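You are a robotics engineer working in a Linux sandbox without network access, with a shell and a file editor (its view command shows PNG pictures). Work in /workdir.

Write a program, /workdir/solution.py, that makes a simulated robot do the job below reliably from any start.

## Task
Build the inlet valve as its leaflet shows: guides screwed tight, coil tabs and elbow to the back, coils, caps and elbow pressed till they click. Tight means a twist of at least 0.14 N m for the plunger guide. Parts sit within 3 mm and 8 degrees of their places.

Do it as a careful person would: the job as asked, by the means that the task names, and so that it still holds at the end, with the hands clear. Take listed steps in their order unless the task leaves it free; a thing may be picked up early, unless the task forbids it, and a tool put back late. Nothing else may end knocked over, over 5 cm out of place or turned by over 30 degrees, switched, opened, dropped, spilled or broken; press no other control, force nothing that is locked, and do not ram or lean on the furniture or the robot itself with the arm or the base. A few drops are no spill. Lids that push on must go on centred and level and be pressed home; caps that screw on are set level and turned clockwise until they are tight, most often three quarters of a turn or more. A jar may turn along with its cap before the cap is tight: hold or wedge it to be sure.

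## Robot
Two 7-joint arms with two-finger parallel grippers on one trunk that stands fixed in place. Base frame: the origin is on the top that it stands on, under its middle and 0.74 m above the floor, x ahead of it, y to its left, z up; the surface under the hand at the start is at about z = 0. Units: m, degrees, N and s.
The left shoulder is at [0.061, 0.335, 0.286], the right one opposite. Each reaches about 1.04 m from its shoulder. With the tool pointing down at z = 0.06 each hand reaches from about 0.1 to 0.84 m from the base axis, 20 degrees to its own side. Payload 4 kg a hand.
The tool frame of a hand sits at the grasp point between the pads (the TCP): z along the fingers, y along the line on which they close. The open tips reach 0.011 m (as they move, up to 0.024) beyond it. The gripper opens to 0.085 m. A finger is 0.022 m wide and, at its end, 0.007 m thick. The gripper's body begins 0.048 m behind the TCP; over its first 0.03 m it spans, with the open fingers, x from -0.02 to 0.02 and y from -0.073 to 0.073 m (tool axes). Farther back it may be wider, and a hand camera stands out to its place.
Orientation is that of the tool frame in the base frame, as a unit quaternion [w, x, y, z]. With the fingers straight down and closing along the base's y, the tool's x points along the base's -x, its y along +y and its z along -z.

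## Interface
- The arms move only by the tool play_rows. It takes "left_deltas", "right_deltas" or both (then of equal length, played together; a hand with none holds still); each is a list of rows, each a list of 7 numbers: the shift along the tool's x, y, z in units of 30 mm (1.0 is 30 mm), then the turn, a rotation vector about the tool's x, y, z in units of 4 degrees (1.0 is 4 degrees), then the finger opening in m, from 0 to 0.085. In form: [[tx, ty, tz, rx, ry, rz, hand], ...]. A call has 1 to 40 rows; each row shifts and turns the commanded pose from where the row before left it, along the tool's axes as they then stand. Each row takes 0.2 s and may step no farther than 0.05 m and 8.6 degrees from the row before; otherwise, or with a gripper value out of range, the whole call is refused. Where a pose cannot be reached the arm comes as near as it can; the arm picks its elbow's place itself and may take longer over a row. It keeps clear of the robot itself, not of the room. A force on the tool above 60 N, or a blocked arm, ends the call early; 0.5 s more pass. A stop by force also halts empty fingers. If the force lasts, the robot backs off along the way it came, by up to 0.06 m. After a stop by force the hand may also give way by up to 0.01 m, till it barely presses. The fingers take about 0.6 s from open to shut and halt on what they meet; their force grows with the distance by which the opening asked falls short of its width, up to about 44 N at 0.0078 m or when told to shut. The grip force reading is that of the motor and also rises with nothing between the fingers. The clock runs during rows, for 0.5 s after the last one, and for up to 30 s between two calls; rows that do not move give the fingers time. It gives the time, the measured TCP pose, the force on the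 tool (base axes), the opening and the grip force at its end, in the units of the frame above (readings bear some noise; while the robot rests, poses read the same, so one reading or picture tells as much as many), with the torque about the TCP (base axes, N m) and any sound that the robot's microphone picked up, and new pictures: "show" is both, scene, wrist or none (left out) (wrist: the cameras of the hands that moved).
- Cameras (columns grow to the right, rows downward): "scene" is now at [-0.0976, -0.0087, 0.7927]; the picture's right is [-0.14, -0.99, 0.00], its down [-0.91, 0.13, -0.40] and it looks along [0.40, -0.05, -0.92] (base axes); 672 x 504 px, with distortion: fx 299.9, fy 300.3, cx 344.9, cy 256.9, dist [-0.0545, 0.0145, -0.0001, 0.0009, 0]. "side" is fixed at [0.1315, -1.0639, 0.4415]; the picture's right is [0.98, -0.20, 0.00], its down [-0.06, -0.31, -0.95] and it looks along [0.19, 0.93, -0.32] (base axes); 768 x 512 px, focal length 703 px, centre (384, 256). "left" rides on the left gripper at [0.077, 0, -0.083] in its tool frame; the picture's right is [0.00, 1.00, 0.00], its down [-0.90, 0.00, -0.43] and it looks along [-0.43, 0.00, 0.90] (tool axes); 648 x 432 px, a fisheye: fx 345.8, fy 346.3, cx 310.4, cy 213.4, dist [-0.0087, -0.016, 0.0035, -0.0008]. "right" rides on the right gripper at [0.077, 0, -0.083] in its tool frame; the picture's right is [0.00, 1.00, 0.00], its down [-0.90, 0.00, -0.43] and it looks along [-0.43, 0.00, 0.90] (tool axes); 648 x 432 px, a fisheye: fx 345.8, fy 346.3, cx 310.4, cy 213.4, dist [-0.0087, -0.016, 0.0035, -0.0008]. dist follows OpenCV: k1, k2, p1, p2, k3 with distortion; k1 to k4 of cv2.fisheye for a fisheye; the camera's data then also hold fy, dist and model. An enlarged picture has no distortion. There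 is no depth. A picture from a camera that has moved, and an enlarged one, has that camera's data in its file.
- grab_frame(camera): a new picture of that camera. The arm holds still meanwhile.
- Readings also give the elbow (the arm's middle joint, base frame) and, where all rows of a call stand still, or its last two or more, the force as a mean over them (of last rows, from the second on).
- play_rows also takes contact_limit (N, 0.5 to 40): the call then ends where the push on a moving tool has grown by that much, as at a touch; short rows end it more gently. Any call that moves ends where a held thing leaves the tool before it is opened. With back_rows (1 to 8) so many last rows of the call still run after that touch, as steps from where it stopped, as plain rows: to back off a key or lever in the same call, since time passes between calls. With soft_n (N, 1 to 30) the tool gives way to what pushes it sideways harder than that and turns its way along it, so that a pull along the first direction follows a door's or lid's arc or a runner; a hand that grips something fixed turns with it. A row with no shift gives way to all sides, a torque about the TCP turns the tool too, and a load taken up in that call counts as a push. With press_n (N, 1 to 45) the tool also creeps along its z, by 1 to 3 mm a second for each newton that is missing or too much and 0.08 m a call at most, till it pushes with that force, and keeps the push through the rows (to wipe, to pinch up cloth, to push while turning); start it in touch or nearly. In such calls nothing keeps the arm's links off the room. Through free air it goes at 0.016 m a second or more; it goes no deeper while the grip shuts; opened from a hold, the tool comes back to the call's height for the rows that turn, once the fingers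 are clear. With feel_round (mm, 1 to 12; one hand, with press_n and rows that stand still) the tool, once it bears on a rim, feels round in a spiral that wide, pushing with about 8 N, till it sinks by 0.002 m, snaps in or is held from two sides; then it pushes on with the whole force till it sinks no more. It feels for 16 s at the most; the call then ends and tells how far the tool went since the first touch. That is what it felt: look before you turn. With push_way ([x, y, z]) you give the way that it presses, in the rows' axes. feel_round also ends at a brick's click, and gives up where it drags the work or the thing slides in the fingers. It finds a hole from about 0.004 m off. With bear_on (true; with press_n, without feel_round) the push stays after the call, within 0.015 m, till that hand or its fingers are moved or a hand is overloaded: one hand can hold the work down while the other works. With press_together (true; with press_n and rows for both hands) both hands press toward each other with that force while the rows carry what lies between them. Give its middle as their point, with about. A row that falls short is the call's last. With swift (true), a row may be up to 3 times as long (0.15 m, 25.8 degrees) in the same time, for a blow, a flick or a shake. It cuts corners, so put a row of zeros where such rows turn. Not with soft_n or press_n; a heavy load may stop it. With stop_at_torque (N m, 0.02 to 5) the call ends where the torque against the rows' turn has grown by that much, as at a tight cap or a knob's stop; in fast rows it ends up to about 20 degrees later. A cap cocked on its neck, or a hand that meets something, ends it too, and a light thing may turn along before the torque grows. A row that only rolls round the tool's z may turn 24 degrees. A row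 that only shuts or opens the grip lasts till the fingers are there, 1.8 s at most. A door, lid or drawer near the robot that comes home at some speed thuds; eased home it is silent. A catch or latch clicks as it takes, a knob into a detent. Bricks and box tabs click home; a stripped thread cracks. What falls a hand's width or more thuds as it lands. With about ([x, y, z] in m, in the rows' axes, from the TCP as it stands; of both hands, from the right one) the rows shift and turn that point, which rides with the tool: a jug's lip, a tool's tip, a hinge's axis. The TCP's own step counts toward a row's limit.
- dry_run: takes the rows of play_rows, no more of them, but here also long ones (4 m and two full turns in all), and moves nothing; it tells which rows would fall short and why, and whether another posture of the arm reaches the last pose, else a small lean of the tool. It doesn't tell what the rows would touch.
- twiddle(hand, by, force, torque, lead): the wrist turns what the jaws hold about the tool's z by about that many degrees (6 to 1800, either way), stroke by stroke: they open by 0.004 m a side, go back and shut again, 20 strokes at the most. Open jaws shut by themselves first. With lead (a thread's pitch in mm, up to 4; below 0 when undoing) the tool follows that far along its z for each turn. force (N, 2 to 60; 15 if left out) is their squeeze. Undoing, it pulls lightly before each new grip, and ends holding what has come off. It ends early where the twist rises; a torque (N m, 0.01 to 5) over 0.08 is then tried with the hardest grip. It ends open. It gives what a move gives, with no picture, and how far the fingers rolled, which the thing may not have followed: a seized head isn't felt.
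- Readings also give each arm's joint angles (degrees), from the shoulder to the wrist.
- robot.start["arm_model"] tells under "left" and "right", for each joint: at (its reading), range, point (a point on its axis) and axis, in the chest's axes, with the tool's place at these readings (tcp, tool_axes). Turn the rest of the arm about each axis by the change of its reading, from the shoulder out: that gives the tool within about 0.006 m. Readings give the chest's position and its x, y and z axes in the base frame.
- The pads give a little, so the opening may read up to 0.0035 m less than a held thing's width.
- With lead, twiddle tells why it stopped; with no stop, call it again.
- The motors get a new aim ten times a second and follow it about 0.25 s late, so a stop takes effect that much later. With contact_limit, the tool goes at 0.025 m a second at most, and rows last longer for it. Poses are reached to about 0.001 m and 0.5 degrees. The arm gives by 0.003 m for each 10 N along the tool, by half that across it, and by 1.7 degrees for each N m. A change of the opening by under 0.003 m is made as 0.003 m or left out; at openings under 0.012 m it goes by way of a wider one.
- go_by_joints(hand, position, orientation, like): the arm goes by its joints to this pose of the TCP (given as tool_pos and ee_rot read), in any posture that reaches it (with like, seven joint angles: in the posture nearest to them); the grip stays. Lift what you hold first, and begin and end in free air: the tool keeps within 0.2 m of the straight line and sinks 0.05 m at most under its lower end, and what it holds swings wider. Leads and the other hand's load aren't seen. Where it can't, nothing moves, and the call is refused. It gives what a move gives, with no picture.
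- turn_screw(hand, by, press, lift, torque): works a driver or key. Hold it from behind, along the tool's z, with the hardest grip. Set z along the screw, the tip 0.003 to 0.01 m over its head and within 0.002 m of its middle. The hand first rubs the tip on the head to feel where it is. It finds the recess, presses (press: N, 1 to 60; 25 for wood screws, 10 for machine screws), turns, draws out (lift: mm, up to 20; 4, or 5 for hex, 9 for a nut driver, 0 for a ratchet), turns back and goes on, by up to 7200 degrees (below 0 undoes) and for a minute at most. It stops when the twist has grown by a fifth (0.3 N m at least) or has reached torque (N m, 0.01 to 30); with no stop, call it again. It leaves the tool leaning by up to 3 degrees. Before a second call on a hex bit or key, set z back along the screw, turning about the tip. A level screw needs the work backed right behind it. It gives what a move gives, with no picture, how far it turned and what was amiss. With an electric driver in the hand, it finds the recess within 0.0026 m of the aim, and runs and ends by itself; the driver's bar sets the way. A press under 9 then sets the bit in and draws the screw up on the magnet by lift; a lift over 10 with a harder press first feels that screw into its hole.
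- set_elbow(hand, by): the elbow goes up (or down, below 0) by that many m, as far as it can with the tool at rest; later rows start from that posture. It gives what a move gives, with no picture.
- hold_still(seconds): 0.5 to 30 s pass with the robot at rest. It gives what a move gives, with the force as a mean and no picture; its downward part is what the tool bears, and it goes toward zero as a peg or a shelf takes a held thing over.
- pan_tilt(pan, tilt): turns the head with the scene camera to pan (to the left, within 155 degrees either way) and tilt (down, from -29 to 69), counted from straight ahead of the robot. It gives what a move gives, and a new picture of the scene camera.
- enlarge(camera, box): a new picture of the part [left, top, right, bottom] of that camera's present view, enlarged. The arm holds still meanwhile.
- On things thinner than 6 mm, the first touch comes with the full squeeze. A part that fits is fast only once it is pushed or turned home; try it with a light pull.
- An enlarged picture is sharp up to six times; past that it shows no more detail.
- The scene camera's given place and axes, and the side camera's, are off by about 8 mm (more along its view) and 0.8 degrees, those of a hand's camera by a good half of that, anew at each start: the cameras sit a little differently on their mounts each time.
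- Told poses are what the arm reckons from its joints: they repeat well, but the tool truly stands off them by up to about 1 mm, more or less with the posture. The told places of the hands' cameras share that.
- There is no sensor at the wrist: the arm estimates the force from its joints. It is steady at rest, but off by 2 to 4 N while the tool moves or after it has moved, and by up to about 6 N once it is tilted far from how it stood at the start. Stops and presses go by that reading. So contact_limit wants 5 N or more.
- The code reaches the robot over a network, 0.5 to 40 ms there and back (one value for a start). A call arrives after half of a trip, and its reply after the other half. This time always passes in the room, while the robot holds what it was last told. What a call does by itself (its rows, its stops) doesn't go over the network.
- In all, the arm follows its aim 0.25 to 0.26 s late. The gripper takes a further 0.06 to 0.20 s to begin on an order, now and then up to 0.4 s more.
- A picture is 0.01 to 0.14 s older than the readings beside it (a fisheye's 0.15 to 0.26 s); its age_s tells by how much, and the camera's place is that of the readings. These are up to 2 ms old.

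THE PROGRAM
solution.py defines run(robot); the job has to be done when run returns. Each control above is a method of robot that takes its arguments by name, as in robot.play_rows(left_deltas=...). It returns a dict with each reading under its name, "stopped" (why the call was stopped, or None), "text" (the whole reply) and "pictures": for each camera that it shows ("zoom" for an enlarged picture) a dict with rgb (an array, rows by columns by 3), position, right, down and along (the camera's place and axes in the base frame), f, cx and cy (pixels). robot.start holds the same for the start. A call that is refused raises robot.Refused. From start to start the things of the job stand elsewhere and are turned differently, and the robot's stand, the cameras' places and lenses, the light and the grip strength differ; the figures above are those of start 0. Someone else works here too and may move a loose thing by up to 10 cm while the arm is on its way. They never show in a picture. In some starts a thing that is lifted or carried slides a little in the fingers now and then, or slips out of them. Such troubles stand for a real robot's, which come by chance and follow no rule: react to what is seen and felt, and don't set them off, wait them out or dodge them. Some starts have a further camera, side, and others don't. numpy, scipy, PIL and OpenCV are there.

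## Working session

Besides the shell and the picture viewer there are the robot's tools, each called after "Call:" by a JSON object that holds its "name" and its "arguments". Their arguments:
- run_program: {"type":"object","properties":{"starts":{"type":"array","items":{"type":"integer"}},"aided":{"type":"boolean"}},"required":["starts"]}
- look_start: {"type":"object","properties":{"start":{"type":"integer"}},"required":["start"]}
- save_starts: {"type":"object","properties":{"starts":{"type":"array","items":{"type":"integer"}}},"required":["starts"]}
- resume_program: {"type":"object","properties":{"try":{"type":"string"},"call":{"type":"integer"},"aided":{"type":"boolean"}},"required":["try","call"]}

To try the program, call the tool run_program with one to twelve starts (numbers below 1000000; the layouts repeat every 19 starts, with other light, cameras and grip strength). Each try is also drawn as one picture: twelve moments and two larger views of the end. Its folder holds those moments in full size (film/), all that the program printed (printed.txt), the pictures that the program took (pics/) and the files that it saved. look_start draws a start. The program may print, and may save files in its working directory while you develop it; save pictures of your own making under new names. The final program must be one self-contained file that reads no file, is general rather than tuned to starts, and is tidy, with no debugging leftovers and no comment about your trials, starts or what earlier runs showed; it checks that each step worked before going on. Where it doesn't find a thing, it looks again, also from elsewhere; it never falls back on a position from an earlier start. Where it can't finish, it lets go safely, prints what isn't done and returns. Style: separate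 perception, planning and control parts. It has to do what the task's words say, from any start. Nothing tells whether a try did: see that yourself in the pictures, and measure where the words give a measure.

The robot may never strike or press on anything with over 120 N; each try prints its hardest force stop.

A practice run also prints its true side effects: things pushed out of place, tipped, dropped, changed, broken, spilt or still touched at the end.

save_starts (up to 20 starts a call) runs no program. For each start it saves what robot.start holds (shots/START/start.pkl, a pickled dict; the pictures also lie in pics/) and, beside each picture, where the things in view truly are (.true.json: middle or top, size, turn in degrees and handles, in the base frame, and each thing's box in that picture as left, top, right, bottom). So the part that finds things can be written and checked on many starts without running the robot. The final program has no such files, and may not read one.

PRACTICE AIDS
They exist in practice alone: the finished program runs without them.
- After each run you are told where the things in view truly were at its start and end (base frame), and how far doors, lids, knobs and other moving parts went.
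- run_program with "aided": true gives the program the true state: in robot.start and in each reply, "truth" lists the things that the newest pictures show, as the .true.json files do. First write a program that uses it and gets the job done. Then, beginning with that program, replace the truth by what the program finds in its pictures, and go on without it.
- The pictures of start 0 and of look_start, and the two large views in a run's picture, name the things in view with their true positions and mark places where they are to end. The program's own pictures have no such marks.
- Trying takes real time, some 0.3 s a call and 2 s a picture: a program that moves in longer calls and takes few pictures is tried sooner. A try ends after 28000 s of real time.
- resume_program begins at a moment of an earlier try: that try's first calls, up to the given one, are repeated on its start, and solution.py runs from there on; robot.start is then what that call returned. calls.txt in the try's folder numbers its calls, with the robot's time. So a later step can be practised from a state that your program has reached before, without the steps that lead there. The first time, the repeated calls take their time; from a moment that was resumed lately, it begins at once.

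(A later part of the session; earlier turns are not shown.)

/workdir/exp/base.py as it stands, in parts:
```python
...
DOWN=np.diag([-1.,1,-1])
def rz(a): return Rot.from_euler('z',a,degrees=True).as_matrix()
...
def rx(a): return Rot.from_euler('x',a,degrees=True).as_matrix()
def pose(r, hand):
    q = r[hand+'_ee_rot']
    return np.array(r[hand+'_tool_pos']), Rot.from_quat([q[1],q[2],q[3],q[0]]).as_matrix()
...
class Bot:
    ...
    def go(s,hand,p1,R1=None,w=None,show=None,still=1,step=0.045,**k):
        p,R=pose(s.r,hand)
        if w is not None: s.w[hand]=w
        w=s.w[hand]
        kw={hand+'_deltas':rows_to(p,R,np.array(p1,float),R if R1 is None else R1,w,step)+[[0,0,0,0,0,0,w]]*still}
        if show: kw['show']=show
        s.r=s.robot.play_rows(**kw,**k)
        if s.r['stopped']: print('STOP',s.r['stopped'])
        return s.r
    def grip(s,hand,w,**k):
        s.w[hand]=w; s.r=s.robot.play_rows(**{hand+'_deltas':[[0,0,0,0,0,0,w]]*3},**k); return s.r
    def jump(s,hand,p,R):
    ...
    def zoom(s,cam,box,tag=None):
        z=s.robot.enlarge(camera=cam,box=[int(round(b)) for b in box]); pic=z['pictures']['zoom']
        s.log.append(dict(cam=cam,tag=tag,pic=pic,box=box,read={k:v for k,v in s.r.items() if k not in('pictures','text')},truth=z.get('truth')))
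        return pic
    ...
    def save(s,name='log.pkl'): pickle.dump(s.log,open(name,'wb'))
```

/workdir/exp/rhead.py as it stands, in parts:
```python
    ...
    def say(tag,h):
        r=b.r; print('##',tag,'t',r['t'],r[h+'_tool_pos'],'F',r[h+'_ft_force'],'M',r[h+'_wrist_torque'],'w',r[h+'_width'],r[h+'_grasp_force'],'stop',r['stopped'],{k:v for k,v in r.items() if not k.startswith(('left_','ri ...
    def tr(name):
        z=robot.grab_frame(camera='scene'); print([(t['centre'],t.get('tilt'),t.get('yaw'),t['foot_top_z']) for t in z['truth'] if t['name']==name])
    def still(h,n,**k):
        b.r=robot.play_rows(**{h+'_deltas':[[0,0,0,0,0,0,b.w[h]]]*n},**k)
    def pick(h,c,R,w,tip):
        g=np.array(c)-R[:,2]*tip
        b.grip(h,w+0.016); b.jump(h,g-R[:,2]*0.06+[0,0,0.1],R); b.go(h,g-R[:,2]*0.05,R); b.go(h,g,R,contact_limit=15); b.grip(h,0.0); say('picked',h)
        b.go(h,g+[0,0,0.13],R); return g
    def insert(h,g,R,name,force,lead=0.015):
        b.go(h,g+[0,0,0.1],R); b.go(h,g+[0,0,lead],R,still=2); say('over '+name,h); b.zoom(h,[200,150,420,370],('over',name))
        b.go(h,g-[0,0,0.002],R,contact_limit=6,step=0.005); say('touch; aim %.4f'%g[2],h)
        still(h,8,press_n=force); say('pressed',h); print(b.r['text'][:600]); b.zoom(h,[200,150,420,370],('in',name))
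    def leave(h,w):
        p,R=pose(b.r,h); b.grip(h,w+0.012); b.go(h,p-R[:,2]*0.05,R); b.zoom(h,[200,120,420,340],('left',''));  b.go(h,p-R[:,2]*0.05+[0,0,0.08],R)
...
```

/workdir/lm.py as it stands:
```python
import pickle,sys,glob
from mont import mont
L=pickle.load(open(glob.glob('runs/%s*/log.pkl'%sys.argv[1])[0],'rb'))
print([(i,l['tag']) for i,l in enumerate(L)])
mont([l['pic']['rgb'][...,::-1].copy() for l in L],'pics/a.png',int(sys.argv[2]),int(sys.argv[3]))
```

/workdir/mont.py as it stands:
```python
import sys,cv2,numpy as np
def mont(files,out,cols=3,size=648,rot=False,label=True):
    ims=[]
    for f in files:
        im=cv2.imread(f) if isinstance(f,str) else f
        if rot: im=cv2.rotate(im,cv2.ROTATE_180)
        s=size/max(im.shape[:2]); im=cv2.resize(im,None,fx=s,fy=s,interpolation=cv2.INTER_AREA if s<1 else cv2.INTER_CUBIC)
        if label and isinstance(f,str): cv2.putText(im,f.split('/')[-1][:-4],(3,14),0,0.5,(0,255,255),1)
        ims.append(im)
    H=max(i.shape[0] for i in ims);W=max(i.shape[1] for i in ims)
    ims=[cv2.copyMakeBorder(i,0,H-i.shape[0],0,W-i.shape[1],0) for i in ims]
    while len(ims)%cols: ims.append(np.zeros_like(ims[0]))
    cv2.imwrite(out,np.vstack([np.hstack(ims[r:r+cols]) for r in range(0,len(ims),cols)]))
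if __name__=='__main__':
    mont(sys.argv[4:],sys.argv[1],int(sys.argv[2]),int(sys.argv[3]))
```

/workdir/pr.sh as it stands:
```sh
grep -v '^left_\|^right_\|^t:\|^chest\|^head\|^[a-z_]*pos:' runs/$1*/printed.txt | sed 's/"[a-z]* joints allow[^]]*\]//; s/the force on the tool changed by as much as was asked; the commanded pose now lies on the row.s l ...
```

Call:
{"name": "resume_program", "arguments": {"try": "runs/009_start0", "call": 106, "aided": true}}

```text
start 0: the program ran to its end; ended at 394 s after 190 calls; force stops 0; side effects: none; picture: runs/011_start0/film.png
truly, at the start (base frame, m): valve diaphragm middle [0.273, 0.237, 0.019], turned -95.0 degrees; steel plunger middle [0.16, -0.281, 0.015], turned 48.0 degrees; filter screen middle [0.308, 0.066, 0.021], turned -56.0 degrees; valve diaphragm middle [0.362, -0.375, 0.019], turned 84.0 degrees; steel plunger middle [0.329, 0.266, 0.026], turned -127.0 degrees; filter screen middle [0.308, -0.409, 0.021], turned -177.0 degrees; plunger guide middle [0.119, 0.158, 0.014], turned 165.0 degrees; red coil middle [0.22, -0.393, 0.027], turned 109.0 degrees; red dust cap middle [0.254, 0.081, 0.028], turned 127.0 degrees; plunger guide middle [0.261, -0.227, 0.025], turned -69.0 degrees; blue coil middle [0.328, 0.209, 0.027], turned 95.0 degrees; blue dust cap middle [0.374, -0.148, 0.028], turned -80.0 degrees; outlet elbow middle [0.404, -0.092, 0.02], turned 104.0 degrees; valve leaflet middle [0.62, -0.374, 0.133], turned -89.0 degrees; valve job board middle [0.341, -0.08, 0.017], turned -90.0 degrees; valve body middle [0.271, -0.08, 0.034], turned -90.0 degrees
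truly, at the end (base frame, m): valve diaphragm middle [0.273, 0.237, 0.019], turned -95.0 degrees; steel plunger middle [0.16, -0.281, 0.015], turned 48.0 degrees; filter screen middle [0.308, 0.066, 0.021], turned -56.0 degrees; filter screen middle [0.308, -0.409, 0.021], turned -177.0 degrees; plunger guide middle [0.119, 0.158, 0.014], turned 165.0 degrees; red coil middle [0.22, -0.393, 0.027], turned 109.0 degrees; red dust cap middle [0.254, 0.081, 0.028], turned 127.0 degrees; plunger guide middle [0.287, -0.114, 0.078], turned -87.0 degrees; blue coil middle [0.328, 0.209, 0.027], turned 95.0 degrees; blue dust cap middle [0.374, -0.148, 0.028], turned -80.0 degrees; outlet elbow middle [0.404, -0.092, 0.02], turned 104.0 degrees; valve body middle [0.271, -0.08, 0.034], turned -90.0 degrees; valve job board middle [0.341, -0.08, 0.017], turned -90.0 degrees; valve leaflet middle [0.62, -0.374, 0.133], turned -89.0 degrees
t: 211.5
left_tool_pos: [0.3997, 0.2997, 0.2602]
left_ee_rot: [0.0, 1.0, -0.001, 0.001]
left_ft_force: [0.5, -0.7, -0.7]
left_mean force: [0.47, -0.73, -0.69]
left_wrist_torque: [0.2, -0.04, 0.05]
left_width: 0.0195
left_grasp_force: 0.1
left_joint angles: [6.6, 7.6, 2.0, 107.5, -0.2, 64.9, -4.5]
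left_elbow: [0.1159, 0.3291, 0.7029]
right_tool_pos: [0.287, -0.1146, 0.1142]
right_ee_rot: [-0.004, -0.275, 0.962, 0.002]
right_ft_force: [0.2, 0.1, 0.3]
right_mean force: [0.09, 0.16, 0.38]
right_wrist_torque: [0.08, 0.05, -0.23]
right_width: 0.02
right_grasp_force: 0.0
right_joint angles: [90.9, 30.7, 66.3, 128.2, -40.5, 46.6, -145.4]
right_elbow: [0.0661, -0.1099, 0.6449]
chest position: [-0.0001, 0.0001, 0.2858]
chest axes: [[1.0, 0.0, 0.0], [0.0, 1.0, 0.0], [0.0, 0.0, 1.0]]
head pan, tilt: [-7.9, 66.5]
open -0.278+-0.007
0 0 turned 30.0 0.051 [-0.005, 0.857, 0.515, -0.002] -0.211+-0.006 []
0 1 turned 31.0 0.05 [-0.004, 0.962, 0.275, -0.003]  []
0 2 turned 29.0 0.05 [-0.003, 1.0, 0.018, -0.005]  []
0 3 turned 30.0 0.05 [-0.002, 0.97, -0.243, -0.005]  []
0 4 turned 30.0 0.05 [-0.002, 0.875, -0.483, -0.004]  []
0 5 turned 30.0 0.05 [0.0, 0.719, -0.695, -0.005]  []
0 6 turned 30.0 0.05 [0.0, -0.514, 0.858, 0.004]  []
0 7 turned 30.0 0.05 [-0.002, -0.273, 0.962, 0.003]  []
opened -0.048+-0.006 (67.0, 0.05)
open -0.152+-0.007
1 0 turned 30.0 0.05 [-0.003, 0.858, 0.514, -0.003] -0.354+-0.005 []
1 1 turned 30.0 0.049 [-0.003, 0.961, 0.276, -0.003]  []
1 2 turned 30.0 0.049 [-0.002, 1.0, 0.016, -0.004]  []
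1 3 turned 30.0 0.049 [-0.001, 0.97, -0.241, -0.004]  []
1 4 turned 24.0 0.049 [0.001, 0.875, -0.484, -0.004] -0.205+-0.015 []
1 5 turned 10.0 0.049 [0.003, 0.721, -0.693, -0.003] -0.204+-0.036 []
1 6 turned 0.0 0.049 [-0.004, -0.516, 0.856, 0.002] -0.099+-0.032 []
1 7 turned 0.0 0.049 [-0.003, -0.278, 0.961, 0.004] -0.136+-0.014 []
opened -0.327+-0.006 (-87.0, 0.049)
open -0.236+-0.005
2 0 turned 0.0 0.049 [-0.004, 0.856, 0.517, -0.004] -0.130+-0.030 []
2 1 turned 0.0 0.049 [-0.004, 0.96, 0.279, -0.003] -0.159+-0.030 []
opened -0.239+-0.008 (-87.0, 0.049)
```

```bash
cd /workdir && cat > exp/e7.py <<'E'
    R0=rz(180)@DOWN; h='right'
    b.w[h]=0.02
    def yaw():
        t=[t for t in robot.grab_frame(camera='scene')['truth'] if t['name']=='plunger guide' and t['centre'][2]>0.05][0]; return t['yaw'],t['foot_top_z'][0]
    def seq(n=8,key='right_wrist_torque'): return [robot.hold_still(seconds=0.5)[key][2] for i in range(n)]
    tail=lambda r:r['text'].split('head pan')[1].split('\n')[1:]
    print(yaw())
    for k in range(4):
        b.r=robot.twiddle(hand=h,by=540,force=20,torque=0.25,lead=1.5); print(b.r['t'],b.r['stopped'],tail(b.r),yaw())
    for k in range(3):
        b.r=robot.play_rows(right_deltas=[[0,0,0,0,0,-6,0.02]]*3); b.grip(h,0.0)
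        b.r=robot.play_rows(right_deltas=[[0,0,0,0,0,3,0]]*5); print('after slip',b.r['right_wrist_torque'],seq(),yaw(),tail(b.r))
        b.grip(h,0.02); print('opened',b.r['right_wrist_torque'],seq(3))
    for w in (0.011,0.0):
        b.grip(h,w); print('grip',b.r['right_grasp_force'])
        p,R=pose(b.r,h)
        for i in range(5):
            b.r=robot.play_rows(right_deltas=[[0,0,0.004/0.03,0,0,0,w]]); print(b.r['right_tool_pos'][2]-p[2],b.r['right_ft_force'],b.r['right_grasp_force'],b.r['stopped'])
            if b.r['stopped']: break
        print(seq(6,'right_ft_force'))
        b.grip(h,0.02); b.go(h,p,R)
E
cat exp/base.py exp/rhead.py exp/e7.py > solution.py
```

```text
(no output)
```

Call:
{"name": "resume_program", "arguments": {"try": "runs/009_start0", "call": 106, "aided": true}}

```text
start 0: the program ran to its end; ended at 371 s after 87 calls; force stops 0; side effects: valve guide is still touched; picture: runs/012_start0/film.png
truly, at the start (base frame, m): valve diaphragm middle [0.273, 0.237, 0.019], turned -95.0 degrees; steel plunger middle [0.16, -0.281, 0.015], turned 48.0 degrees; filter screen middle [0.308, 0.066, 0.021], turned -56.0 degrees; valve diaphragm middle [0.362, -0.375, 0.019], turned 84.0 degrees; steel plunger middle [0.329, 0.266, 0.026], turned -127.0 degrees; filter screen middle [0.308, -0.409, 0.021], turned -177.0 degrees; plunger guide middle [0.119, 0.158, 0.014], turned 165.0 degrees; red coil middle [0.22, -0.393, 0.027], turned 109.0 degrees; red dust cap middle [0.254, 0.081, 0.028], turned 127.0 degrees; plunger guide middle [0.261, -0.227, 0.025], turned -69.0 degrees; blue coil middle [0.328, 0.209, 0.027], turned 95.0 degrees; blue dust cap middle [0.374, -0.148, 0.028], turned -80.0 degrees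; outlet elbow middle [0.404, -0.092, 0.02], turned 104.0 degrees; valve leaflet middle [0.62, -0.374, 0.133], turned -89.0 degrees; valve job board middle [0.341, -0.08, 0.017], turned -90.0 degrees; valve body middle [0.271, -0.08, 0.034], turned -90.0 degrees
truly, at the end (base frame, m): valve diaphragm middle [0.273, 0.237, 0.019], turned -95.0 degrees; steel plunger middle [0.16, -0.281, 0.015], turned 48.0 degrees; filter screen middle [0.308, 0.066, 0.021], turned -56.0 degrees; filter screen middle [0.308, -0.409, 0.021], turned -177.0 degrees; plunger guide middle [0.119, 0.158, 0.014], turned 165.0 degrees; red coil middle [0.22, -0.392, 0.027], turned 109.0 degrees; red dust cap middle [0.254, 0.081, 0.028], turned 127.0 degrees; plunger guide middle [0.287, -0.114, 0.078], turned -87.0 degrees; blue coil middle [0.328, 0.209, 0.027], turned 95.0 degrees; blue dust cap middle [0.374, -0.148, 0.028], turned -80.0 degrees; outlet elbow middle [0.404, -0.092, 0.02], turned 104.0 degrees; valve body middle [0.271, -0.08, 0.034], turned -90.0 degrees; valve job board middle [0.341, -0.08, 0.017], turned -90.0 degrees; valve leaflet middle [0.62, -0.374, 0.133], turned -89.0 degrees
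(-53.0, 0.051)
248.4 the twist at the wrist rose to the torque asked for ['fingers rolled: 372.0', 'strokes: 4', 'stopped: the twist at the wrist rose to the torque asked for'] (-87.0, 0.049)
259.7 the twist at the wrist rose to the torque asked for ['fingers rolled: 2.0', 'strokes: 2', 'stopped: the twist at the wrist rose to the torque asked for'] (-87.0, 0.049)
280.8 the twist at the wrist rose to the torque asked for ['fingers rolled: 22.0', 'strokes: 2', 'stopped: the twist at the wrist rose to the torque asked for'] (-87.0, 0.049)
291.7 the twist at the wrist rose to the torque asked for ['fingers rolled: 1.0', 'strokes: 2', 'stopped: the twist at the wrist rose to the torque asked for'] (-87.0, 0.049)
after slip [-0.15, -0.24, -0.24] [-0.34, -0.35, -0.36, -0.35, -0.37, -0.38, -0.37, -0.39] (-87.0, 0.049) []
opened [-0.14, -0.2, -0.42] [-0.43, -0.43, -0.43]
after slip [-0.11, -0.09, -0.11] [-0.21, -0.23, -0.23, -0.23, -0.24, -0.24, -0.24, -0.26] (-87.0, 0.049) []
opened [-0.08, -0.06, -0.3] [-0.31, -0.3, -0.31]
after slip [0.06, -0.2, 0.07] [-0.03, -0.03, -0.03, -0.04, -0.04, -0.04, -0.04, -0.04] (-87.0, 0.049) []
opened [0.07, -0.2, -0.11] [-0.12, -0.12, -0.12]
grip 15.0
0.0 [-1.1, -2.3, 12.1] 21.4 None
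-0.0013999999999999985 [-2.1, -2.7, 19.7] 22.5 None
-0.005500000000000005 [-0.7, -1.3, 17.5] 19.2 None
-0.009099999999999997 [-1.0, -1.1, 17.2] 20.4 None
-0.012400000000000008 [-1.3, -1.4, 17.4] 20.6 None
[18.8, 18.9, 19.0, 18.8, 18.8, 18.6]
grip 44.3
0.0 [-3.0, -1.9, 10.7] 43.8 None
-0.00010000000000000286 [-4.1, -3.8, 21.8] 43.8 None
-0.00010000000000000286 [-5.1, -5.8, 33.0] 43.9 None
-0.003500000000000003 [-2.2, -5.1, 35.1] 43.6 None
-0.0068000000000000005 [-0.8, -5.0, 37.0] 44.3 None
[36.7, 36.7, 36.9, 36.6, 36.6, 36.7]
```

```bash
cd /workdir && grep -n twiddle runs/012_start0/calls.txt; cat > exp/e7.py <<'E'
    R0=rz(180)@DOWN; h='right'
    b.w[h]=0.02
    def yaw():
        t=[t for t in robot.grab_frame(camera='scene')['truth'] if t['name']=='plunger guide' and t['centre'][2]>0.05][0]; return t['yaw'],t['foot_top_z'][0]
    def seq(n=8,key='right_wrist_torque'): return [robot.hold_still(seconds=0.5)[key][2] for i in range(n)]
    tail=lambda r:r['text'].split('head pan')[1].split('\n')[1:]
    seat=V+[0.016,-0.034,0]; inlet=V+[-0.032,-0.034,0]
    p,R=pose(b.r,h); b.go(h,p+[0,0,0.06],R,0.046); R1=rz(105)@DOWN
    b.jump(h,p+[0,0,0.06],R1); b.go(h,seat+[0,0,0.045+0.0225],R1,contact_limit=10); 
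    for w in (0.033,0.0):
        b.grip(h,w); say('grip',h)
        for i in range(3):
            b.r=robot.play_rows(right_deltas=[[0,0,0,0,0,1,w]]*2); print('after',b.r['right_wrist_torque'],seq(2),yaw(),tail(b.r))
        b.grip(h,0.046); print('opened',b.r['right_wrist_torque'],seq(2)); b.go(h,seat+[0,0,0.045+0.0225],R1)
    b.go(h,p+[0,0,0.06],R1); b.jump(h,[0.4,-0.3,0.26],R0)
    h='left'
    pick(h,[0.328,0.209,0.011+0.018],rz(95+90)@DOWN,0.032,0.023)
    insert(h,seat+[0,0,0.0592+0.018+0.023],R0,'coil',10,lead=0.045); print(tail(b.r)); tr('blue coil')
    for f in (15,20,25,30): still(h,6,press_n=f); say('press %d'%f,h); print(tail(b.r)); tr('blue coil')
    leave(h,0.032)
    pick(h,[0.308,0.066,0.011+0.011],R0,0.015,0.024)
    R2=rz(-90)@DOWN
    insert(h,inlet+[0,0,0.035+0.011+0.024],R0,'screen',8); print(tail(b.r)); tr('filter screen')
    for f in (15,25): still(h,6,press_n=f); say('press %d'%f,h); print(tail(b.r)); tr('filter screen')
    leave(h,0.015); tr('filter screen')
    E=np.eye(4); E[:3,:3]=rz(113)@rx(-90); E[:3,3]=[0.4225,-0.0975,0.020]
    G=np.eye(4); a=np.radians(35)
    z=np.array([0,np.cos(a),-np.sin(a)]); y=np.array([1.,0,0]); x=np.cross(y,z)
    if (E[:3,:3]@x)[2]>0: x,y=-x,-y
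    b.jump(h,[0.4,0.3,0.26],R0)
    h='right'
    pick(h,[0.374,-0.148,0.011+0.018],R0,0.033,0.023)
    insert(h,inlet+[0,0,0.026+0.018+0.023],R0,'cap',8,lead=0.035); print(tail(b.r)); tr('blue dust cap')
    for f in (12,16,20,25,30): still(h,6,press_n=f); say('press %d'%f,h); print(tail(b.r)); tr('blue dust cap')
    leave(h,0.033); tr('blue dust cap')
    b.save()
E
cat exp/base.py exp/rhead.py exp/e7.py > solution.py; sed -i 's/; print(b.r\[.text.\]\[:600\])//' solution.py exp/rhead.py
```

```text
102:102 179.3 s twiddle
104:104 202.7 s twiddle
106:106 207.9 s twiddle
110:110 248.4 s twiddle
112:112 259.7 s twiddle
114:114 280.8 s twiddle
116:116 291.7 s twiddle
```

Call:
{"name": "resume_program", "arguments": {"try": "runs/012_start0", "call": 112, "aided": true}}

```text
start 0: the program ran to its end; ended at 398 s after 117 calls; force stops 0; side effects: none; picture: runs/013_start0/film.png
truly, at the start (base frame, m): valve diaphragm middle [0.273, 0.237, 0.019], turned -95.0 degrees; steel plunger middle [0.16, -0.281, 0.015], turned 48.0 degrees; filter screen middle [0.308, 0.066, 0.021], turned -56.0 degrees; valve diaphragm middle [0.362, -0.375, 0.019], turned 84.0 degrees; steel plunger middle [0.329, 0.266, 0.026], turned -127.0 degrees; filter screen middle [0.308, -0.409, 0.021], turned -177.0 degrees; plunger guide middle [0.119, 0.158, 0.014], turned 165.0 degrees; red coil middle [0.22, -0.393, 0.027], turned 109.0 degrees; red dust cap middle [0.254, 0.081, 0.028], turned 127.0 degrees; plunger guide middle [0.261, -0.227, 0.025], turned -69.0 degrees; blue coil middle [0.328, 0.209, 0.027], turned 95.0 degrees; blue dust cap middle [0.374, -0.148, 0.028], turned -80.0 degrees; outlet elbow middle [0.404, -0.092, 0.02], turned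 104.0 degrees; valve leaflet middle [0.62, -0.374, 0.133], turned -89.0 degrees; valve job board middle [0.341, -0.08, 0.017], turned -90.0 degrees; valve body middle [0.271, -0.08, 0.034], turned -90.0 degrees
truly, at the end (base frame, m): valve diaphragm middle [0.273, 0.237, 0.019], turned -95.0 degrees; steel plunger middle [0.16, -0.281, 0.015], turned 48.0 degrees; filter screen middle [0.24, -0.114, 0.055], turned -56.0 degrees; filter screen middle [0.308, -0.409, 0.021], turned -177.0 degrees; plunger guide middle [0.119, 0.158, 0.014], turned 165.0 degrees; red coil middle [0.22, -0.393, 0.027], turned 109.0 degrees; red dust cap middle [0.254, 0.081, 0.028], turned 127.0 degrees; plunger guide middle [0.287, -0.114, 0.078], turned -87.0 degrees; blue coil middle [0.288, -0.113, 0.12], turned 83.0 degrees; blue dust cap middle [0.239, -0.114, 0.052], turned -79.0 degrees; outlet elbow middle [0.404, -0.092, 0.02], turned 104.0 degrees; valve body middle [0.271, -0.08, 0.034], turned -90.0 degrees; valve job board middle [0.341, -0.08, 0.017], turned -90.0 degrees
 F [-1.2, -1.5, -0.2] M [0.37, -0.2, -0.19] w 0.032 43.7 stop None {"right joints allow a turn about the tool's z of": [210.0, -270.0]}
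## over cap t 380.7 [0.2386, -0.1138, 0.1127] F [-1.1, -0.6, -0.2] M [0.12, -0.29, -0.08] w 0.032 43.5 stop None {"right joints allow a turn about the tool's z of": [190.0, -320.0]}
STOP stopped in row 7 (right hand): the force on the tool changed by as much as was asked; the commanded pose now lies on the row's line, as far along as the tool got
## touch; aim 0.0780 t 382.6 [0.239, -0.1135, 0.0903] F [-2.5, 0.1, 0.2] M [-0.15, -0.49, -0.2] w 0.032 43.7 stop stopped in row 7 (right hand): the force on the tool changed by as much as was asked; the commanded pose now lies on the row's line, as far along as the tool got {"right joints allow a turn about the tool's z of": [200.0, -310.0], 'stopped in row 7 (right hand)': "the force on the tool changed by as much as was asked; the commanded pose now lies on the row's line, as far along as the tool got"}
## pressed t 384.7 [0.2392, -0.1136, 0.0768] F [-3.0, -2.6, 9.6] M [0.15, -0.2, -0.21] w 0.032 44.4 stop None {"right joints allow a turn about the tool's z of": [200.0, -300.0]}
[]
[([0.24, -0.114, 0.053], 0, -80.0, [0.036, 0.069])]
## press 12 t 386.5 [0.2392, -0.1136, 0.0767] F [-3.3, -3.1, 12.4] M [0.16, -0.18, -0.21] w 0.032 43.6 stop None {"right joints allow a turn about the tool's z of": [200.0, -300.0]}
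[]
[([0.24, -0.114, 0.053], 0, -80.0, [0.036, 0.069])]
## press 16 t 388.2 [0.2392, -0.1136, 0.0767] F [-3.8, -3.5, 15.2] M [0.14, -0.21, -0.22] w 0.032 43.6 stop None {"right joints allow a turn about the tool's z of": [200.0, -300.0]}
[]
[([0.24, -0.114, 0.053], 0, -80.0, [0.036, 0.069])]
## press 20 t 390.0 [0.2392, -0.1136, 0.0766] F [-4.4, -4.3, 20.7] M [0.12, -0.19, -0.22] w 0.032 43.3 stop None {"right joints allow a turn about the tool's z of": [200.0, -300.0]}
[]
[([0.24, -0.114, 0.053], 0, -80.0, [0.036, 0.069])]
## press 25 t 391.8 [0.2389, -0.1139, 0.0758] F [-4.9, -4.0, 24.1] M [0.06, -0.06, -0.23] w 0.032 43.8 stop None {"right joints allow a turn about the tool's z of": [200.0, -300.0], 'heard': 'snap'}
['heard: snap']
[([0.239, -0.114, 0.052], 0, -80.0, [0.035, 0.068])]
## press 30 t 393.5 [0.239, -0.1139, 0.0757] F [-7.1, -5.7, 31.8] M [0.03, -0.06, -0.24] w 0.032 44.3 stop None {"right joints allow a turn about the tool's z of": [200.0, -300.0]}
[]
[([0.239, -0.114, 0.052], 0, -79.0, [0.035, 0.068])]
[([0.239, -0.114, 0.052], 0, -79.0, [0.035, 0.068])]
```

```bash
cd /workdir && sh pr.sh 013 260; python3 lm.py 013 3 450
```

```text
## grip t 272.1 [0.2872, -0.1137, 0.078] F [-1.0, -0.6, -0.4] M [0.0, -0.33, -0.05] w 0.0356 16.1 stop None {}
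after [-0.11, -0.08, -0.29] [-0.3, -0.33] (-87.0, 0.049) []
after [-0.11, -0.01, 0.31] [0.33, 0.28] (-87.0, 0.049) []
after [-0.13, -0.26, 0.14] [0.15, 0.14] (-87.0, 0.049) []
opened [0.02, -0.31, -0.21] [-0.2, -0.2]
## grip t 287.9 [0.2873, -0.1141, 0.0784] F [-1.2, -0.9, -0.3] M [0.1, -0.12, -0.04] w 0.0356 43.7 stop None {}
after [0.14, -0.05, -0.18] [-0.27, -0.3] (-87.0, 0.049) []
after [0.06, -0.44, 0.79] [0.8, 0.79] (-87.0, 0.049) []
after [-0.09, -0.27, 0.64] [0.6, 0.6] (-87.0, 0.049) []
opened [0.17, -0.16, -0.14] [-0.15, -0.15]
## picked t 318.6 [0.3282, 0.2093, 0.0518] F [-1.4, -0.1, 1.4] M [0.02, -0.37, 0.2] w 0.0317 44.1 stop None {}
## over coil t 323.7 [0.2875, -0.1137, 0.1557] F [-1.0, -1.0, -1.3] M [0.07, -0.26, 0.12] w 0.0317 43.7 stop None {}
STOP stopped in row 4 (left hand): CONTACT
## touch; aim 0.1112 t 325.0 [0.287, -0.1134, 0.1482] F [-0.5, 0.3, 1.5] M [0.03, -0.11, 0.17] w 0.0317 43.9 stop stopped in row 4 (left hand): CONTACT {, 'stopped in row 4 (left hand)': "CONTACT"}
## pressed t 327.2 [0.2871, -0.1137, 0.1482] F [-1.7, 2.5, 10.3] M [0.16, -0.08, 0.2] w 0.0317 43.5 stop None {}
[]
[([0.287, -0.113, 0.123], 1, 90.0, [0.107, 0.139])]
## press 15 t 329.0 [0.2882, -0.1142, 0.1475] F [-1.3, 4.0, 15.3] M [0.16, -0.11, 0.18] w 0.0317 42.9 stop None {}
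[]
[([0.288, -0.114, 0.123], 2, 91.0, [0.106, 0.14])]
## press 20 t 330.7 [0.2897, -0.115, 0.1467] F [0.3, 3.5, 18.7] M [0.05, -0.12, 0.15] w 0.0317 43.7 stop None {}
[]
[([0.288, -0.114, 0.123], 5, 91.0, [0.105, 0.141])]
## press 25 t 332.5 [0.295, -0.1156, 0.1424] F [7.5, 2.5, 20.4] M [0.05, -0.25, 0.05] w 0.0317 43.4 stop None {}
[]
[([0.292, -0.115, 0.123], 20, 87.0, [0.099, 0.146])]
## press 30 t 334.2 [0.2913, -0.1151, 0.1364] F [0.4, 5.3, 28.2] M [0.43, -0.41, 0.09] w 0.0312 41.4 stop None {}
[]
[([0.288, -0.113, 0.12], 30, 83.0, [0.093, 0.146])]
## picked t 347.6 [0.308, 0.0664, 0.0462] F [-0.4, -0.4, 0.6] M [0.06, -0.12, 0.23] w 0.0151 43.6 stop None {}
## over screen t 352.1 [0.2392, -0.1131, 0.0956] F [-1.5, -0.7, 0.5] M [0.03, -0.37, 0.05] w 0.0151 44.0 stop None {}
## touch; aim 0.0810 t 353.6 [0.2393, -0.1148, 0.081] F [-0.4, 1.7, 4.4] M [-0.17, -0.19, 0.23] w 0.0151 43.7 stop None {}
## pressed t 355.8 [0.2393, -0.1146, 0.0803] F [0.1, 1.2, 7.9] M [-0.14, -0.21, 0.22] w 0.0151 43.5 stop None {}
[]
[([0.24, -0.114, 0.055], 0, -56.0, [0.045, 0.065]), ([0.308, -0.409, 0.021], 0, -177.0, [0.011, 0.031])]
## press 15 t 357.6 [0.2393, -0.1146, 0.0803] F [-2.0, 2.9, 13.1] M [-0.09, -0.31, 0.16] w 0.0151 44.2 stop None {}
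[]
[([0.24, -0.114, 0.055], 0, -56.0, [0.045, 0.065]), ([0.308, -0.409, 0.021], 0, -177.0, [0.011, 0.031])]
## press 25 t 359.3 [0.2393, -0.1147, 0.0802] F [-3.0, 5.6, 23.0] M [0.18, -0.24, 0.29] w 0.0151 43.8 stop None {}
[]
[([0.24, -0.114, 0.055], 0, -56.0, [0.045, 0.065]), ([0.308, -0.409, 0.021], 0, -177.0, [0.011, 0.031])]
[([0.239, -0.114, 0.055], 0, -56.0, [0.045, 0.065]), ([0.308, -0.409, 0.021], 0, -177.0, [0.011, 0.031])]
## picked t 376.3 [0.3736, -0.1483, 0.0515] F [-1.2, -1.5, -0.2] M [0.37, -0.2, -0.19] w 0.032 43.7 stop None {}
## over cap t 380.7 [0.2386, -0.1138, 0.1127] F [-1.1, -0.6, -0.2] M [0.12, -0.29, -0.08] w 0.032 43.5 stop None {}
STOP stopped in row 7 (right hand): CONTACT
## touch; aim 0.0780 t 382.6 [0.239, -0.1135, 0.0903] F [-2.5, 0.1, 0.2] M [-0.15, -0.49, -0.2] w 0.032 43.7 stop stopped in row 7 (right hand): CONTACT {, 'stopped in row 7 (right hand)': "CONTACT"}
## pressed t 384.7 [0.2392, -0.1136, 0.0768] F [-3.0, -2.6, 9.6] M [0.15, -0.2, -0.21] w 0.032 44.4 stop None {}
[]
[([0.24, -0.114, 0.053], 0, -80.0, [0.036, 0.069])]
## press 12 t 386.5 [0.2392, -0.1136, 0.0767] F [-3.3, -3.1, 12.4] M [0.16, -0.18, -0.21] w 0.032 43.6 stop None {}
[]
[([0.24, -0.114, 0.053], 0, -80.0, [0.036, 0.069])]
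## press 16 t 388.2 [0.2392, -0.1136, 0.0767] F [-3.8, -3.5, 15.2] M [0.14, -0.21, -0.22] w 0.032 43.6 stop None {}
[]
[([0.24, -0.114, 0.053], 0, -80.0, [0.036, 0.069])]
## press 20 t 390.0 [0.2392, -0.1136, 0.0766] F [-4.4, -4.3, 20.7] M [0.12, -0.19, -0.22] w 0.032 43.3 stop None {}
[]
[([0.24, -0.114, 0.053], 0, -80.0, [0.036, 0.069])]
## press 25 t 391.8 [0.2389, -0.1139, 0.0758] F [-4.9, -4.0, 24.1] M [0.06, -0.06, -0.23] w 0.032 43.8 stop None {, 'heard': 'snap'}
['heard: snap']
[([0.239, -0.114, 0.052], 0, -80.0, [0.035, 0.068])]
## press 30 t 393.5 [0.239, -0.1139, 0.0757] F [-7.1, -5.7, 31.8] M [0.03, -0.06, -0.24] w 0.032 44.3 stop None {}
[]
[([0.239, -0.114, 0.052], 0, -79.0, [0.035, 0.068])]
[([0.239, -0.114, 0.052], 0, -79.0, [0.035, 0.068])]
[(0, ('over', 'coil')), (1, ('in', 'coil')), (2, ('left', '')), (3, ('over', 'screen')), (4, ('in', 'screen')), (5, ('left', '')), (6, ('over', 'cap')), (7, ('in', 'cap')), (8, ('left', ''))]
```

View /workdir/pics/a.png

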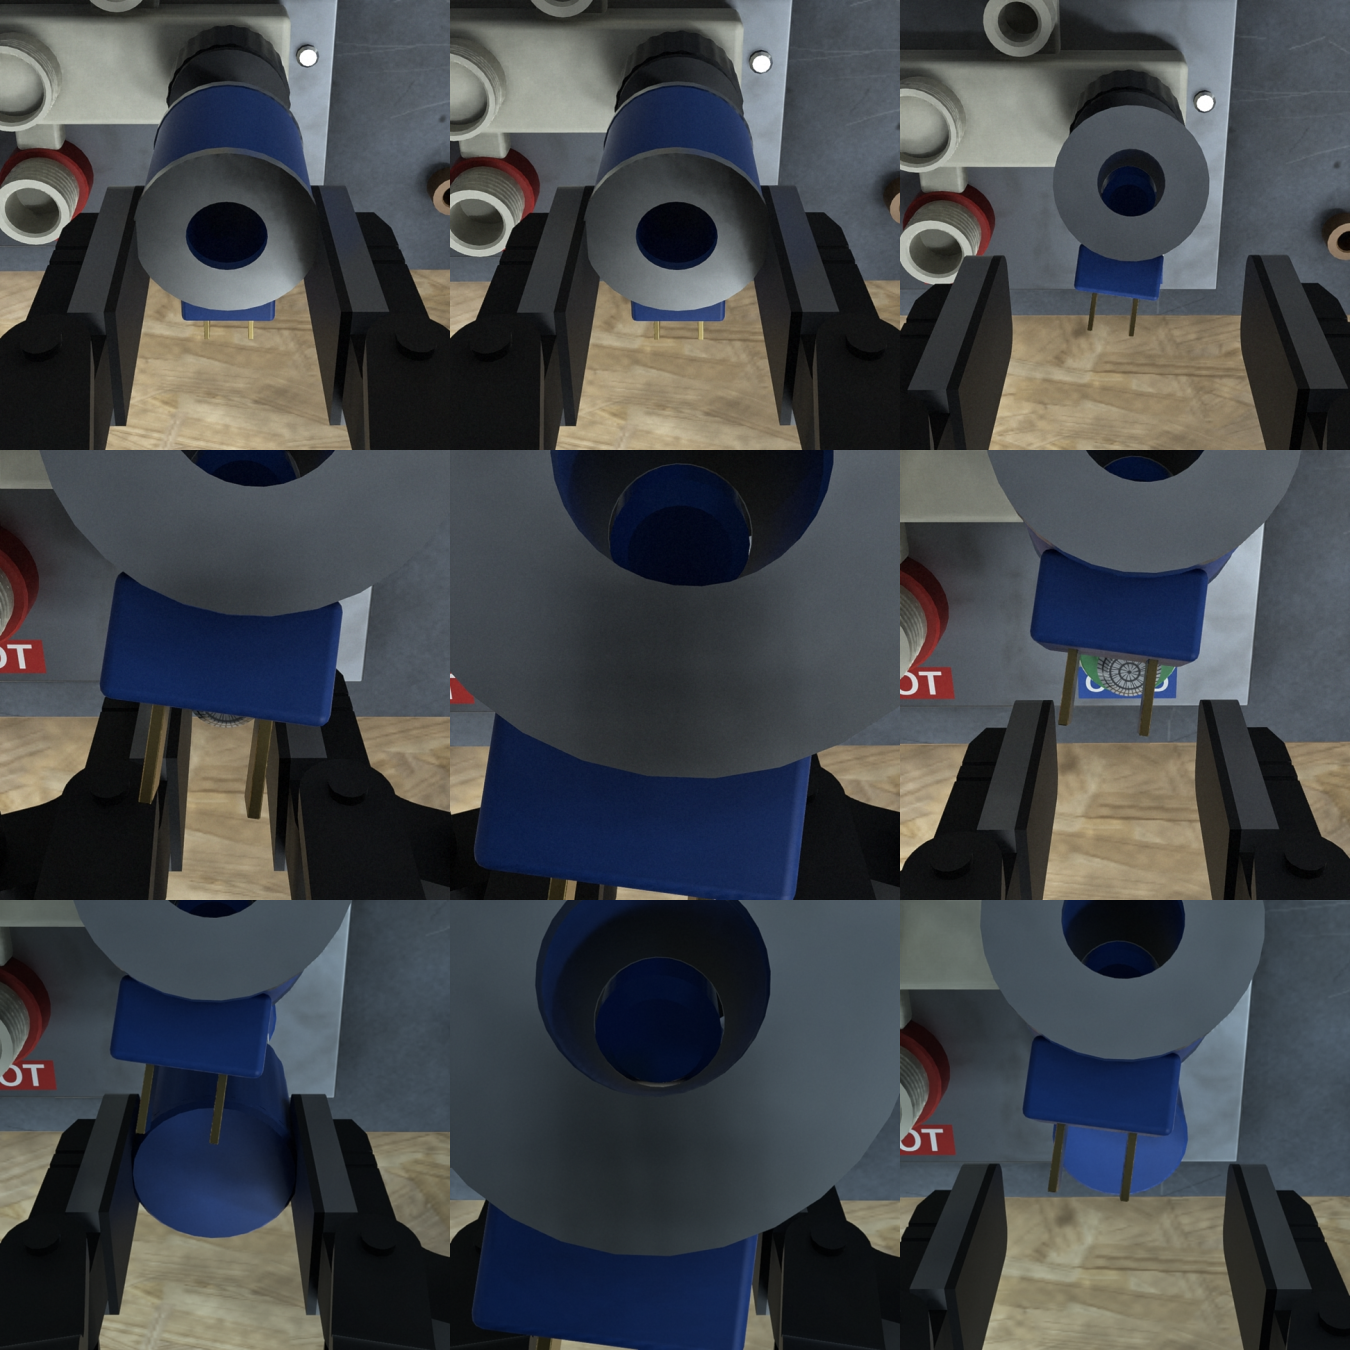

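```bash
cd /workdir && grep -n '31[0-9]\.[0-9] s\|32[0-4]\.[0-9] s' runs/013_start0/calls.txt; cat > exp/e7.py <<'E'
    h='left'; b.w[h]=0.0
    tail=lambda r:r['text'].split('head pan')[1].split('\n')[1:]
    seat=V+[0.016,-0.034,0]
    g=seat+[0,0,0.0592+0.018+0.023]
    for yaw in (180,0):
      R=rz(yaw)@DOWN
      b.jump(h,g+[0,0,0.08],R); b.go(h,g+[0,0,0.043],R)
      for d in ((0,0),(0,-0.7),(0.7,-0.7),(-0.7,-0.7),(0,-1.4),(1.5,-0.7),(-1.5,-0.7),(0,1),(0,-2.4),(2.5,-0.7)):
        o=np.array([*d,0])/1000
        b.go(h,g+o+[0,0,0.043],R,still=2); b.go(h,g+o+[0,0,0.027],R,contact_limit=6,step=0.004)
        z=robot.grab_frame(camera='scene'); t=[t for t in z['truth'] if t['name']=='blue coil'][0]
        print(yaw,d,b.r['left_tool_pos'],bool(b.r['stopped']),t['centre'],t['tilt'],t['yaw'],t['foot_top_z'])
        b.go(h,np.array(b.r['left_tool_pos'])*[1,1,0]+[0,0,g[2]+0.043],R)
    b.save()
E
cat exp/base.py exp/rhead.py exp/e7.py > solution.py; sed -i "s/if s.r\['stopped'\]: print('STOP',s.r\['stopped'\])/pass/" solution.py
```

```text
154:154 311.0 s play_rows
155:155 313.0 s go_by_joints
156:156 314.3 s play_rows
157:157 317.1 s play_rows
158:158 318.6 s play_rows
159:159 319.9 s play_rows
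160:160 322.4 s play_rows
161:161 323.7 s play_rows
162:162 323.7 s enlarge
```

Call:
{"name": "resume_program", "arguments": {"try": "runs/013_start0", "call": 159, "aided": true}}

```text
start 0: the program ran to its end; ended at 404 s after 86 calls; force stops 0; side effects: valve coil is still touched; picture: runs/014_start0/film.png
truly, at the start (base frame, m): valve diaphragm middle [0.273, 0.237, 0.019], turned -95.0 degrees; steel plunger middle [0.16, -0.281, 0.015], turned 48.0 degrees; filter screen middle [0.308, 0.066, 0.021], turned -56.0 degrees; valve diaphragm middle [0.362, -0.375, 0.019], turned 84.0 degrees; steel plunger middle [0.329, 0.266, 0.026], turned -127.0 degrees; filter screen middle [0.308, -0.409, 0.021], turned -177.0 degrees; plunger guide middle [0.119, 0.158, 0.014], turned 165.0 degrees; red coil middle [0.22, -0.393, 0.027], turned 109.0 degrees; red dust cap middle [0.254, 0.081, 0.028], turned 127.0 degrees; plunger guide middle [0.261, -0.227, 0.025], turned -69.0 degrees; blue coil middle [0.328, 0.209, 0.027], turned 95.0 degrees; blue dust cap middle [0.374, -0.148, 0.028], turned -80.0 degrees; outlet elbow middle [0.404, -0.092, 0.02], turned 104.0 degrees; valve leaflet middle [0.62, -0.374, 0.133], turned -89.0 degrees; valve job board middle [0.341, -0.08, 0.017], turned -90.0 degrees; valve body middle [0.271, -0.08, 0.034], turned -90.0 degrees
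truly, at the end (base frame, m): valve diaphragm middle [0.273, 0.237, 0.019], turned -95.0 degrees; steel plunger middle [0.16, -0.281, 0.015], turned 48.0 degrees; filter screen middle [0.308, 0.066, 0.021], turned -56.0 degrees; filter screen middle [0.308, -0.409, 0.021], turned -177.0 degrees; plunger guide middle [0.119, 0.158, 0.014], turned 165.0 degrees; red coil middle [0.22, -0.393, 0.027], turned 109.0 degrees; red dust cap middle [0.254, 0.081, 0.028], turned 127.0 degrees; plunger guide middle [0.287, -0.114, 0.078], turned -87.0 degrees; blue coil middle [0.292, -0.114, 0.13], turned -90.0 degrees; blue dust cap middle [0.374, -0.148, 0.028], turned -80.0 degrees; outlet elbow middle [0.404, -0.092, 0.02], turned 104.0 degrees; valve body middle [0.271, -0.08, 0.034], turned -90.0 degrees; valve job board middle [0.341, -0.08, 0.017], turned -90.0 degrees; valve leaflet middle [0.62, -0.374, 0.133], turned -89.0 degrees
180 (0, 0) [0.2874, -0.1151, 0.1481] True [0.287, -0.115, 0.123] 1 91.0 [0.107, 0.139]
180 (0, -0.7) [0.2865, -0.1145, 0.1479] True [0.286, -0.114, 0.123] 1 91.0 [0.107, 0.139]
180 (0.7, -0.7) [0.2883, -0.1147, 0.1481] True [0.288, -0.114, 0.123] 1 91.0 [0.107, 0.139]
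180 (-0.7, -0.7) [0.2861, -0.1142, 0.1478] True [0.286, -0.114, 0.123] 1 91.0 [0.107, 0.139]
180 (0, -1.4) [0.2869, -0.1156, 0.1479] True [0.287, -0.115, 0.123] 1 90.0 [0.107, 0.14]
180 (1.5, -0.7) [0.2887, -0.115, 0.1478] True [0.288, -0.114, 0.123] 1 91.0 [0.107, 0.14]
180 (-1.5, -0.7) [0.2852, -0.1144, 0.1477] True [0.285, -0.114, 0.123] 1 91.0 [0.107, 0.14]
180 (0, 1) [0.2868, -0.1134, 0.1476] True [0.286, -0.113, 0.123] 1 91.0 [0.106, 0.14]
180 (0, -2.4) [0.2871, -0.1172, 0.1479] True [0.287, -0.117, 0.123] 1 91.0 [0.107, 0.14]
180 (2.5, -0.7) [0.2893, -0.1145, 0.1477] True [0.289, -0.114, 0.123] 1 91.0 [0.106, 0.14]
0 (0, 0) [0.2875, -0.1142, 0.1477] True [0.288, -0.114, 0.123] 1 -90.0 [0.107, 0.14]
0 (0, -0.7) [0.2868, -0.1145, 0.1477] True [0.288, -0.114, 0.123] 1 -90.0 [0.106, 0.14]
0 (0.7, -0.7) [0.2874, -0.1148, 0.1476] True [0.288, -0.114, 0.123] 1 -89.0 [0.106, 0.14]
0 (-0.7, -0.7) [0.2861, -0.1152, 0.1475] True [0.287, -0.114, 0.123] 2 -90.0 [0.106, 0.14]
0 (0, -1.4) [0.2876, -0.1155, 0.1476] True [0.288, -0.115, 0.123] 1 -89.0 [0.106, 0.14]
0 (1.5, -0.7) [0.2886, -0.115, 0.1477] True [0.289, -0.114, 0.123] 2 -90.0 [0.106, 0.14]
0 (-1.5, -0.7) [0.2858, -0.1145, 0.1474] True [0.287, -0.114, 0.123] 1 -90.0 [0.106, 0.14]
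0 (0, 1) [0.287, -0.1134, 0.1476] True [0.288, -0.113, 0.123] 2 -90.0 [0.106, 0.14]
0 (0, -2.4) [0.2865, -0.1163, 0.1476] True [0.288, -0.115, 0.123] 2 -90.0 [0.106, 0.14]
0 (2.5, -0.7) [0.2895, -0.1152, 0.1472] True [0.29, -0.114, 0.123] 2 -90.0 [0.106, 0.14]
```

```bash
cd /workdir && python3 - <<'E'
import pickle,cv2,numpy as np,glob
from mont import mont
L=pickle.load(open('runs/007_start3/log.pkl','rb'))
g=lambda im:(255*(im/255.)**0.6).astype(np.uint8)
mont([g(L[i]['pic']['rgb'][...,::-1].copy()) for i in (32,33,29)],'pics/a.png',3,600)
print(sorted(glob.glob('runs/00[23]*/pics/*zoom.png')))
E
```

```text
['runs/003_start0/pics/002_zoom.png', 'runs/003_start0/pics/003_zoom.png', 'runs/003_start0/pics/004_zoom.png', 'runs/003_start0/pics/005_zoom.png', 'runs/003_start0/pics/006_zoom.png', 'runs/003_start0/pics/007_zoom.png', 'runs/003_start0/pics/008_zoom.png', 'runs/003_start0/pics/009_zoom.png', 'runs/003_start0/pics/012_zoom.png', 'runs/003_start0/pics/013_zoom.png', 'runs/003_start0/pics/014_zoom.png', 'runs/003_start0/pics/015_zoom.png', 'runs/003_start0/pics/016_zoom.png']
```

View /workdir/pics/a.png

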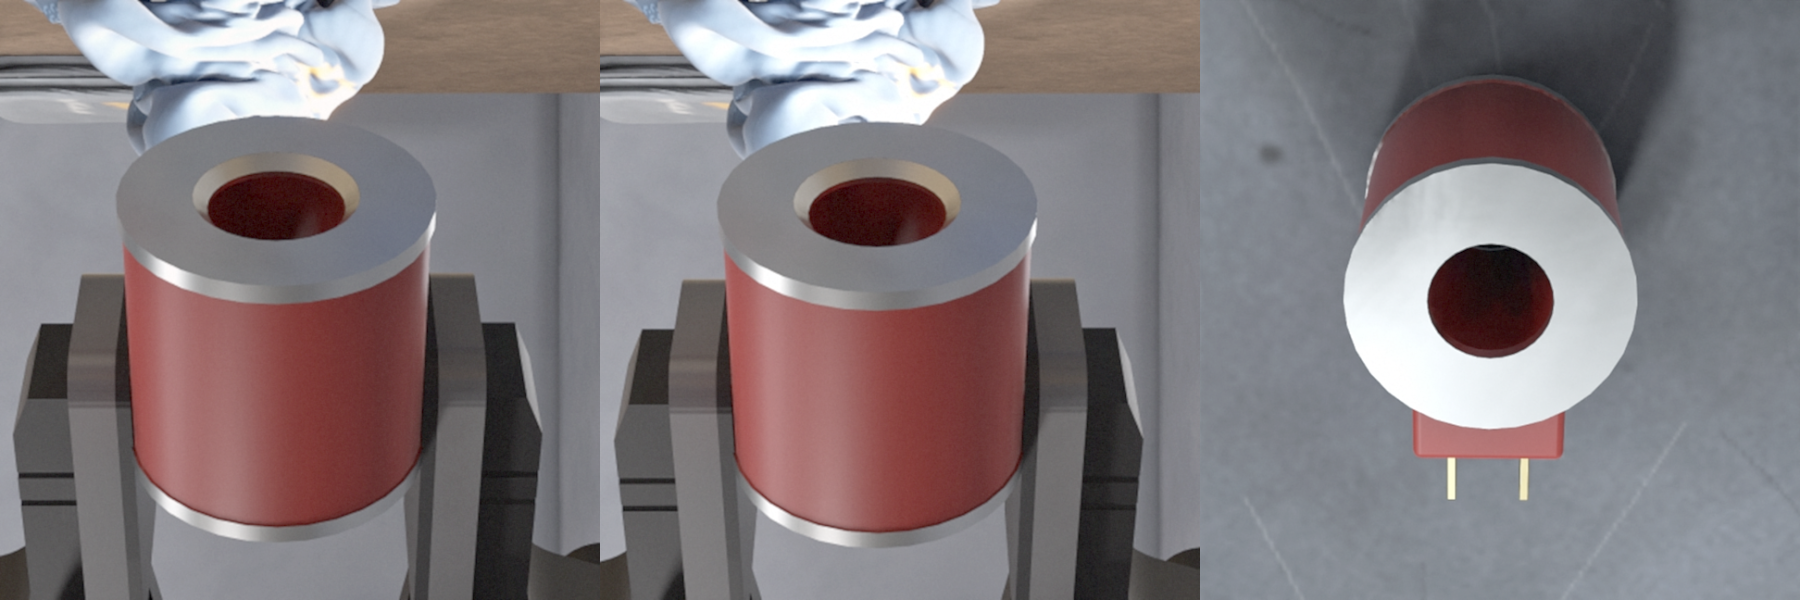

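```bash
cd /workdir && cat > exp/e7.py <<'E'
    h='left'; b.w[h]=0.0
    tail=lambda r:r['text'].split('head pan')[1].split('\n')[1:]
    seat=V+[0.016,-0.034,0]
    g=seat+[0,0,0.0592+0.018+0.023]
    for yaw,d in ((0,(0,0)),(0,(1.5,1)),(180,(0,0)),(0,(-1,-1))):
        R=rz(yaw)@DOWN
        b.jump(h,g+[0,0,0.08],R); b.go(h,g+[0,0,0.043],R)
        o=np.array([*d,0])/1000
        b.go(h,g+o+[0,0,0.043],R,still=2); b.go(h,g+o+[0,0,0.027],R,contact_limit=6,step=0.004); say('touch',h); tr('blue coil')
        still(h,5,press_n=8,feel_round=4); say('felt',h); tr('blue coil')
        b.go(h,np.array(b.r['left_tool_pos'])*[1,1,0]+[0,0,g[2]+0.05],R); say('up',h); tr('blue coil')
    b.save()
E
cat exp/base.py exp/rhead.py exp/e7.py > solution.py; sed -i "s/if s.r\['stopped'\]: print('STOP',s.r\['stopped'\])/pass/" solution.py
```

```text
(no output)
```

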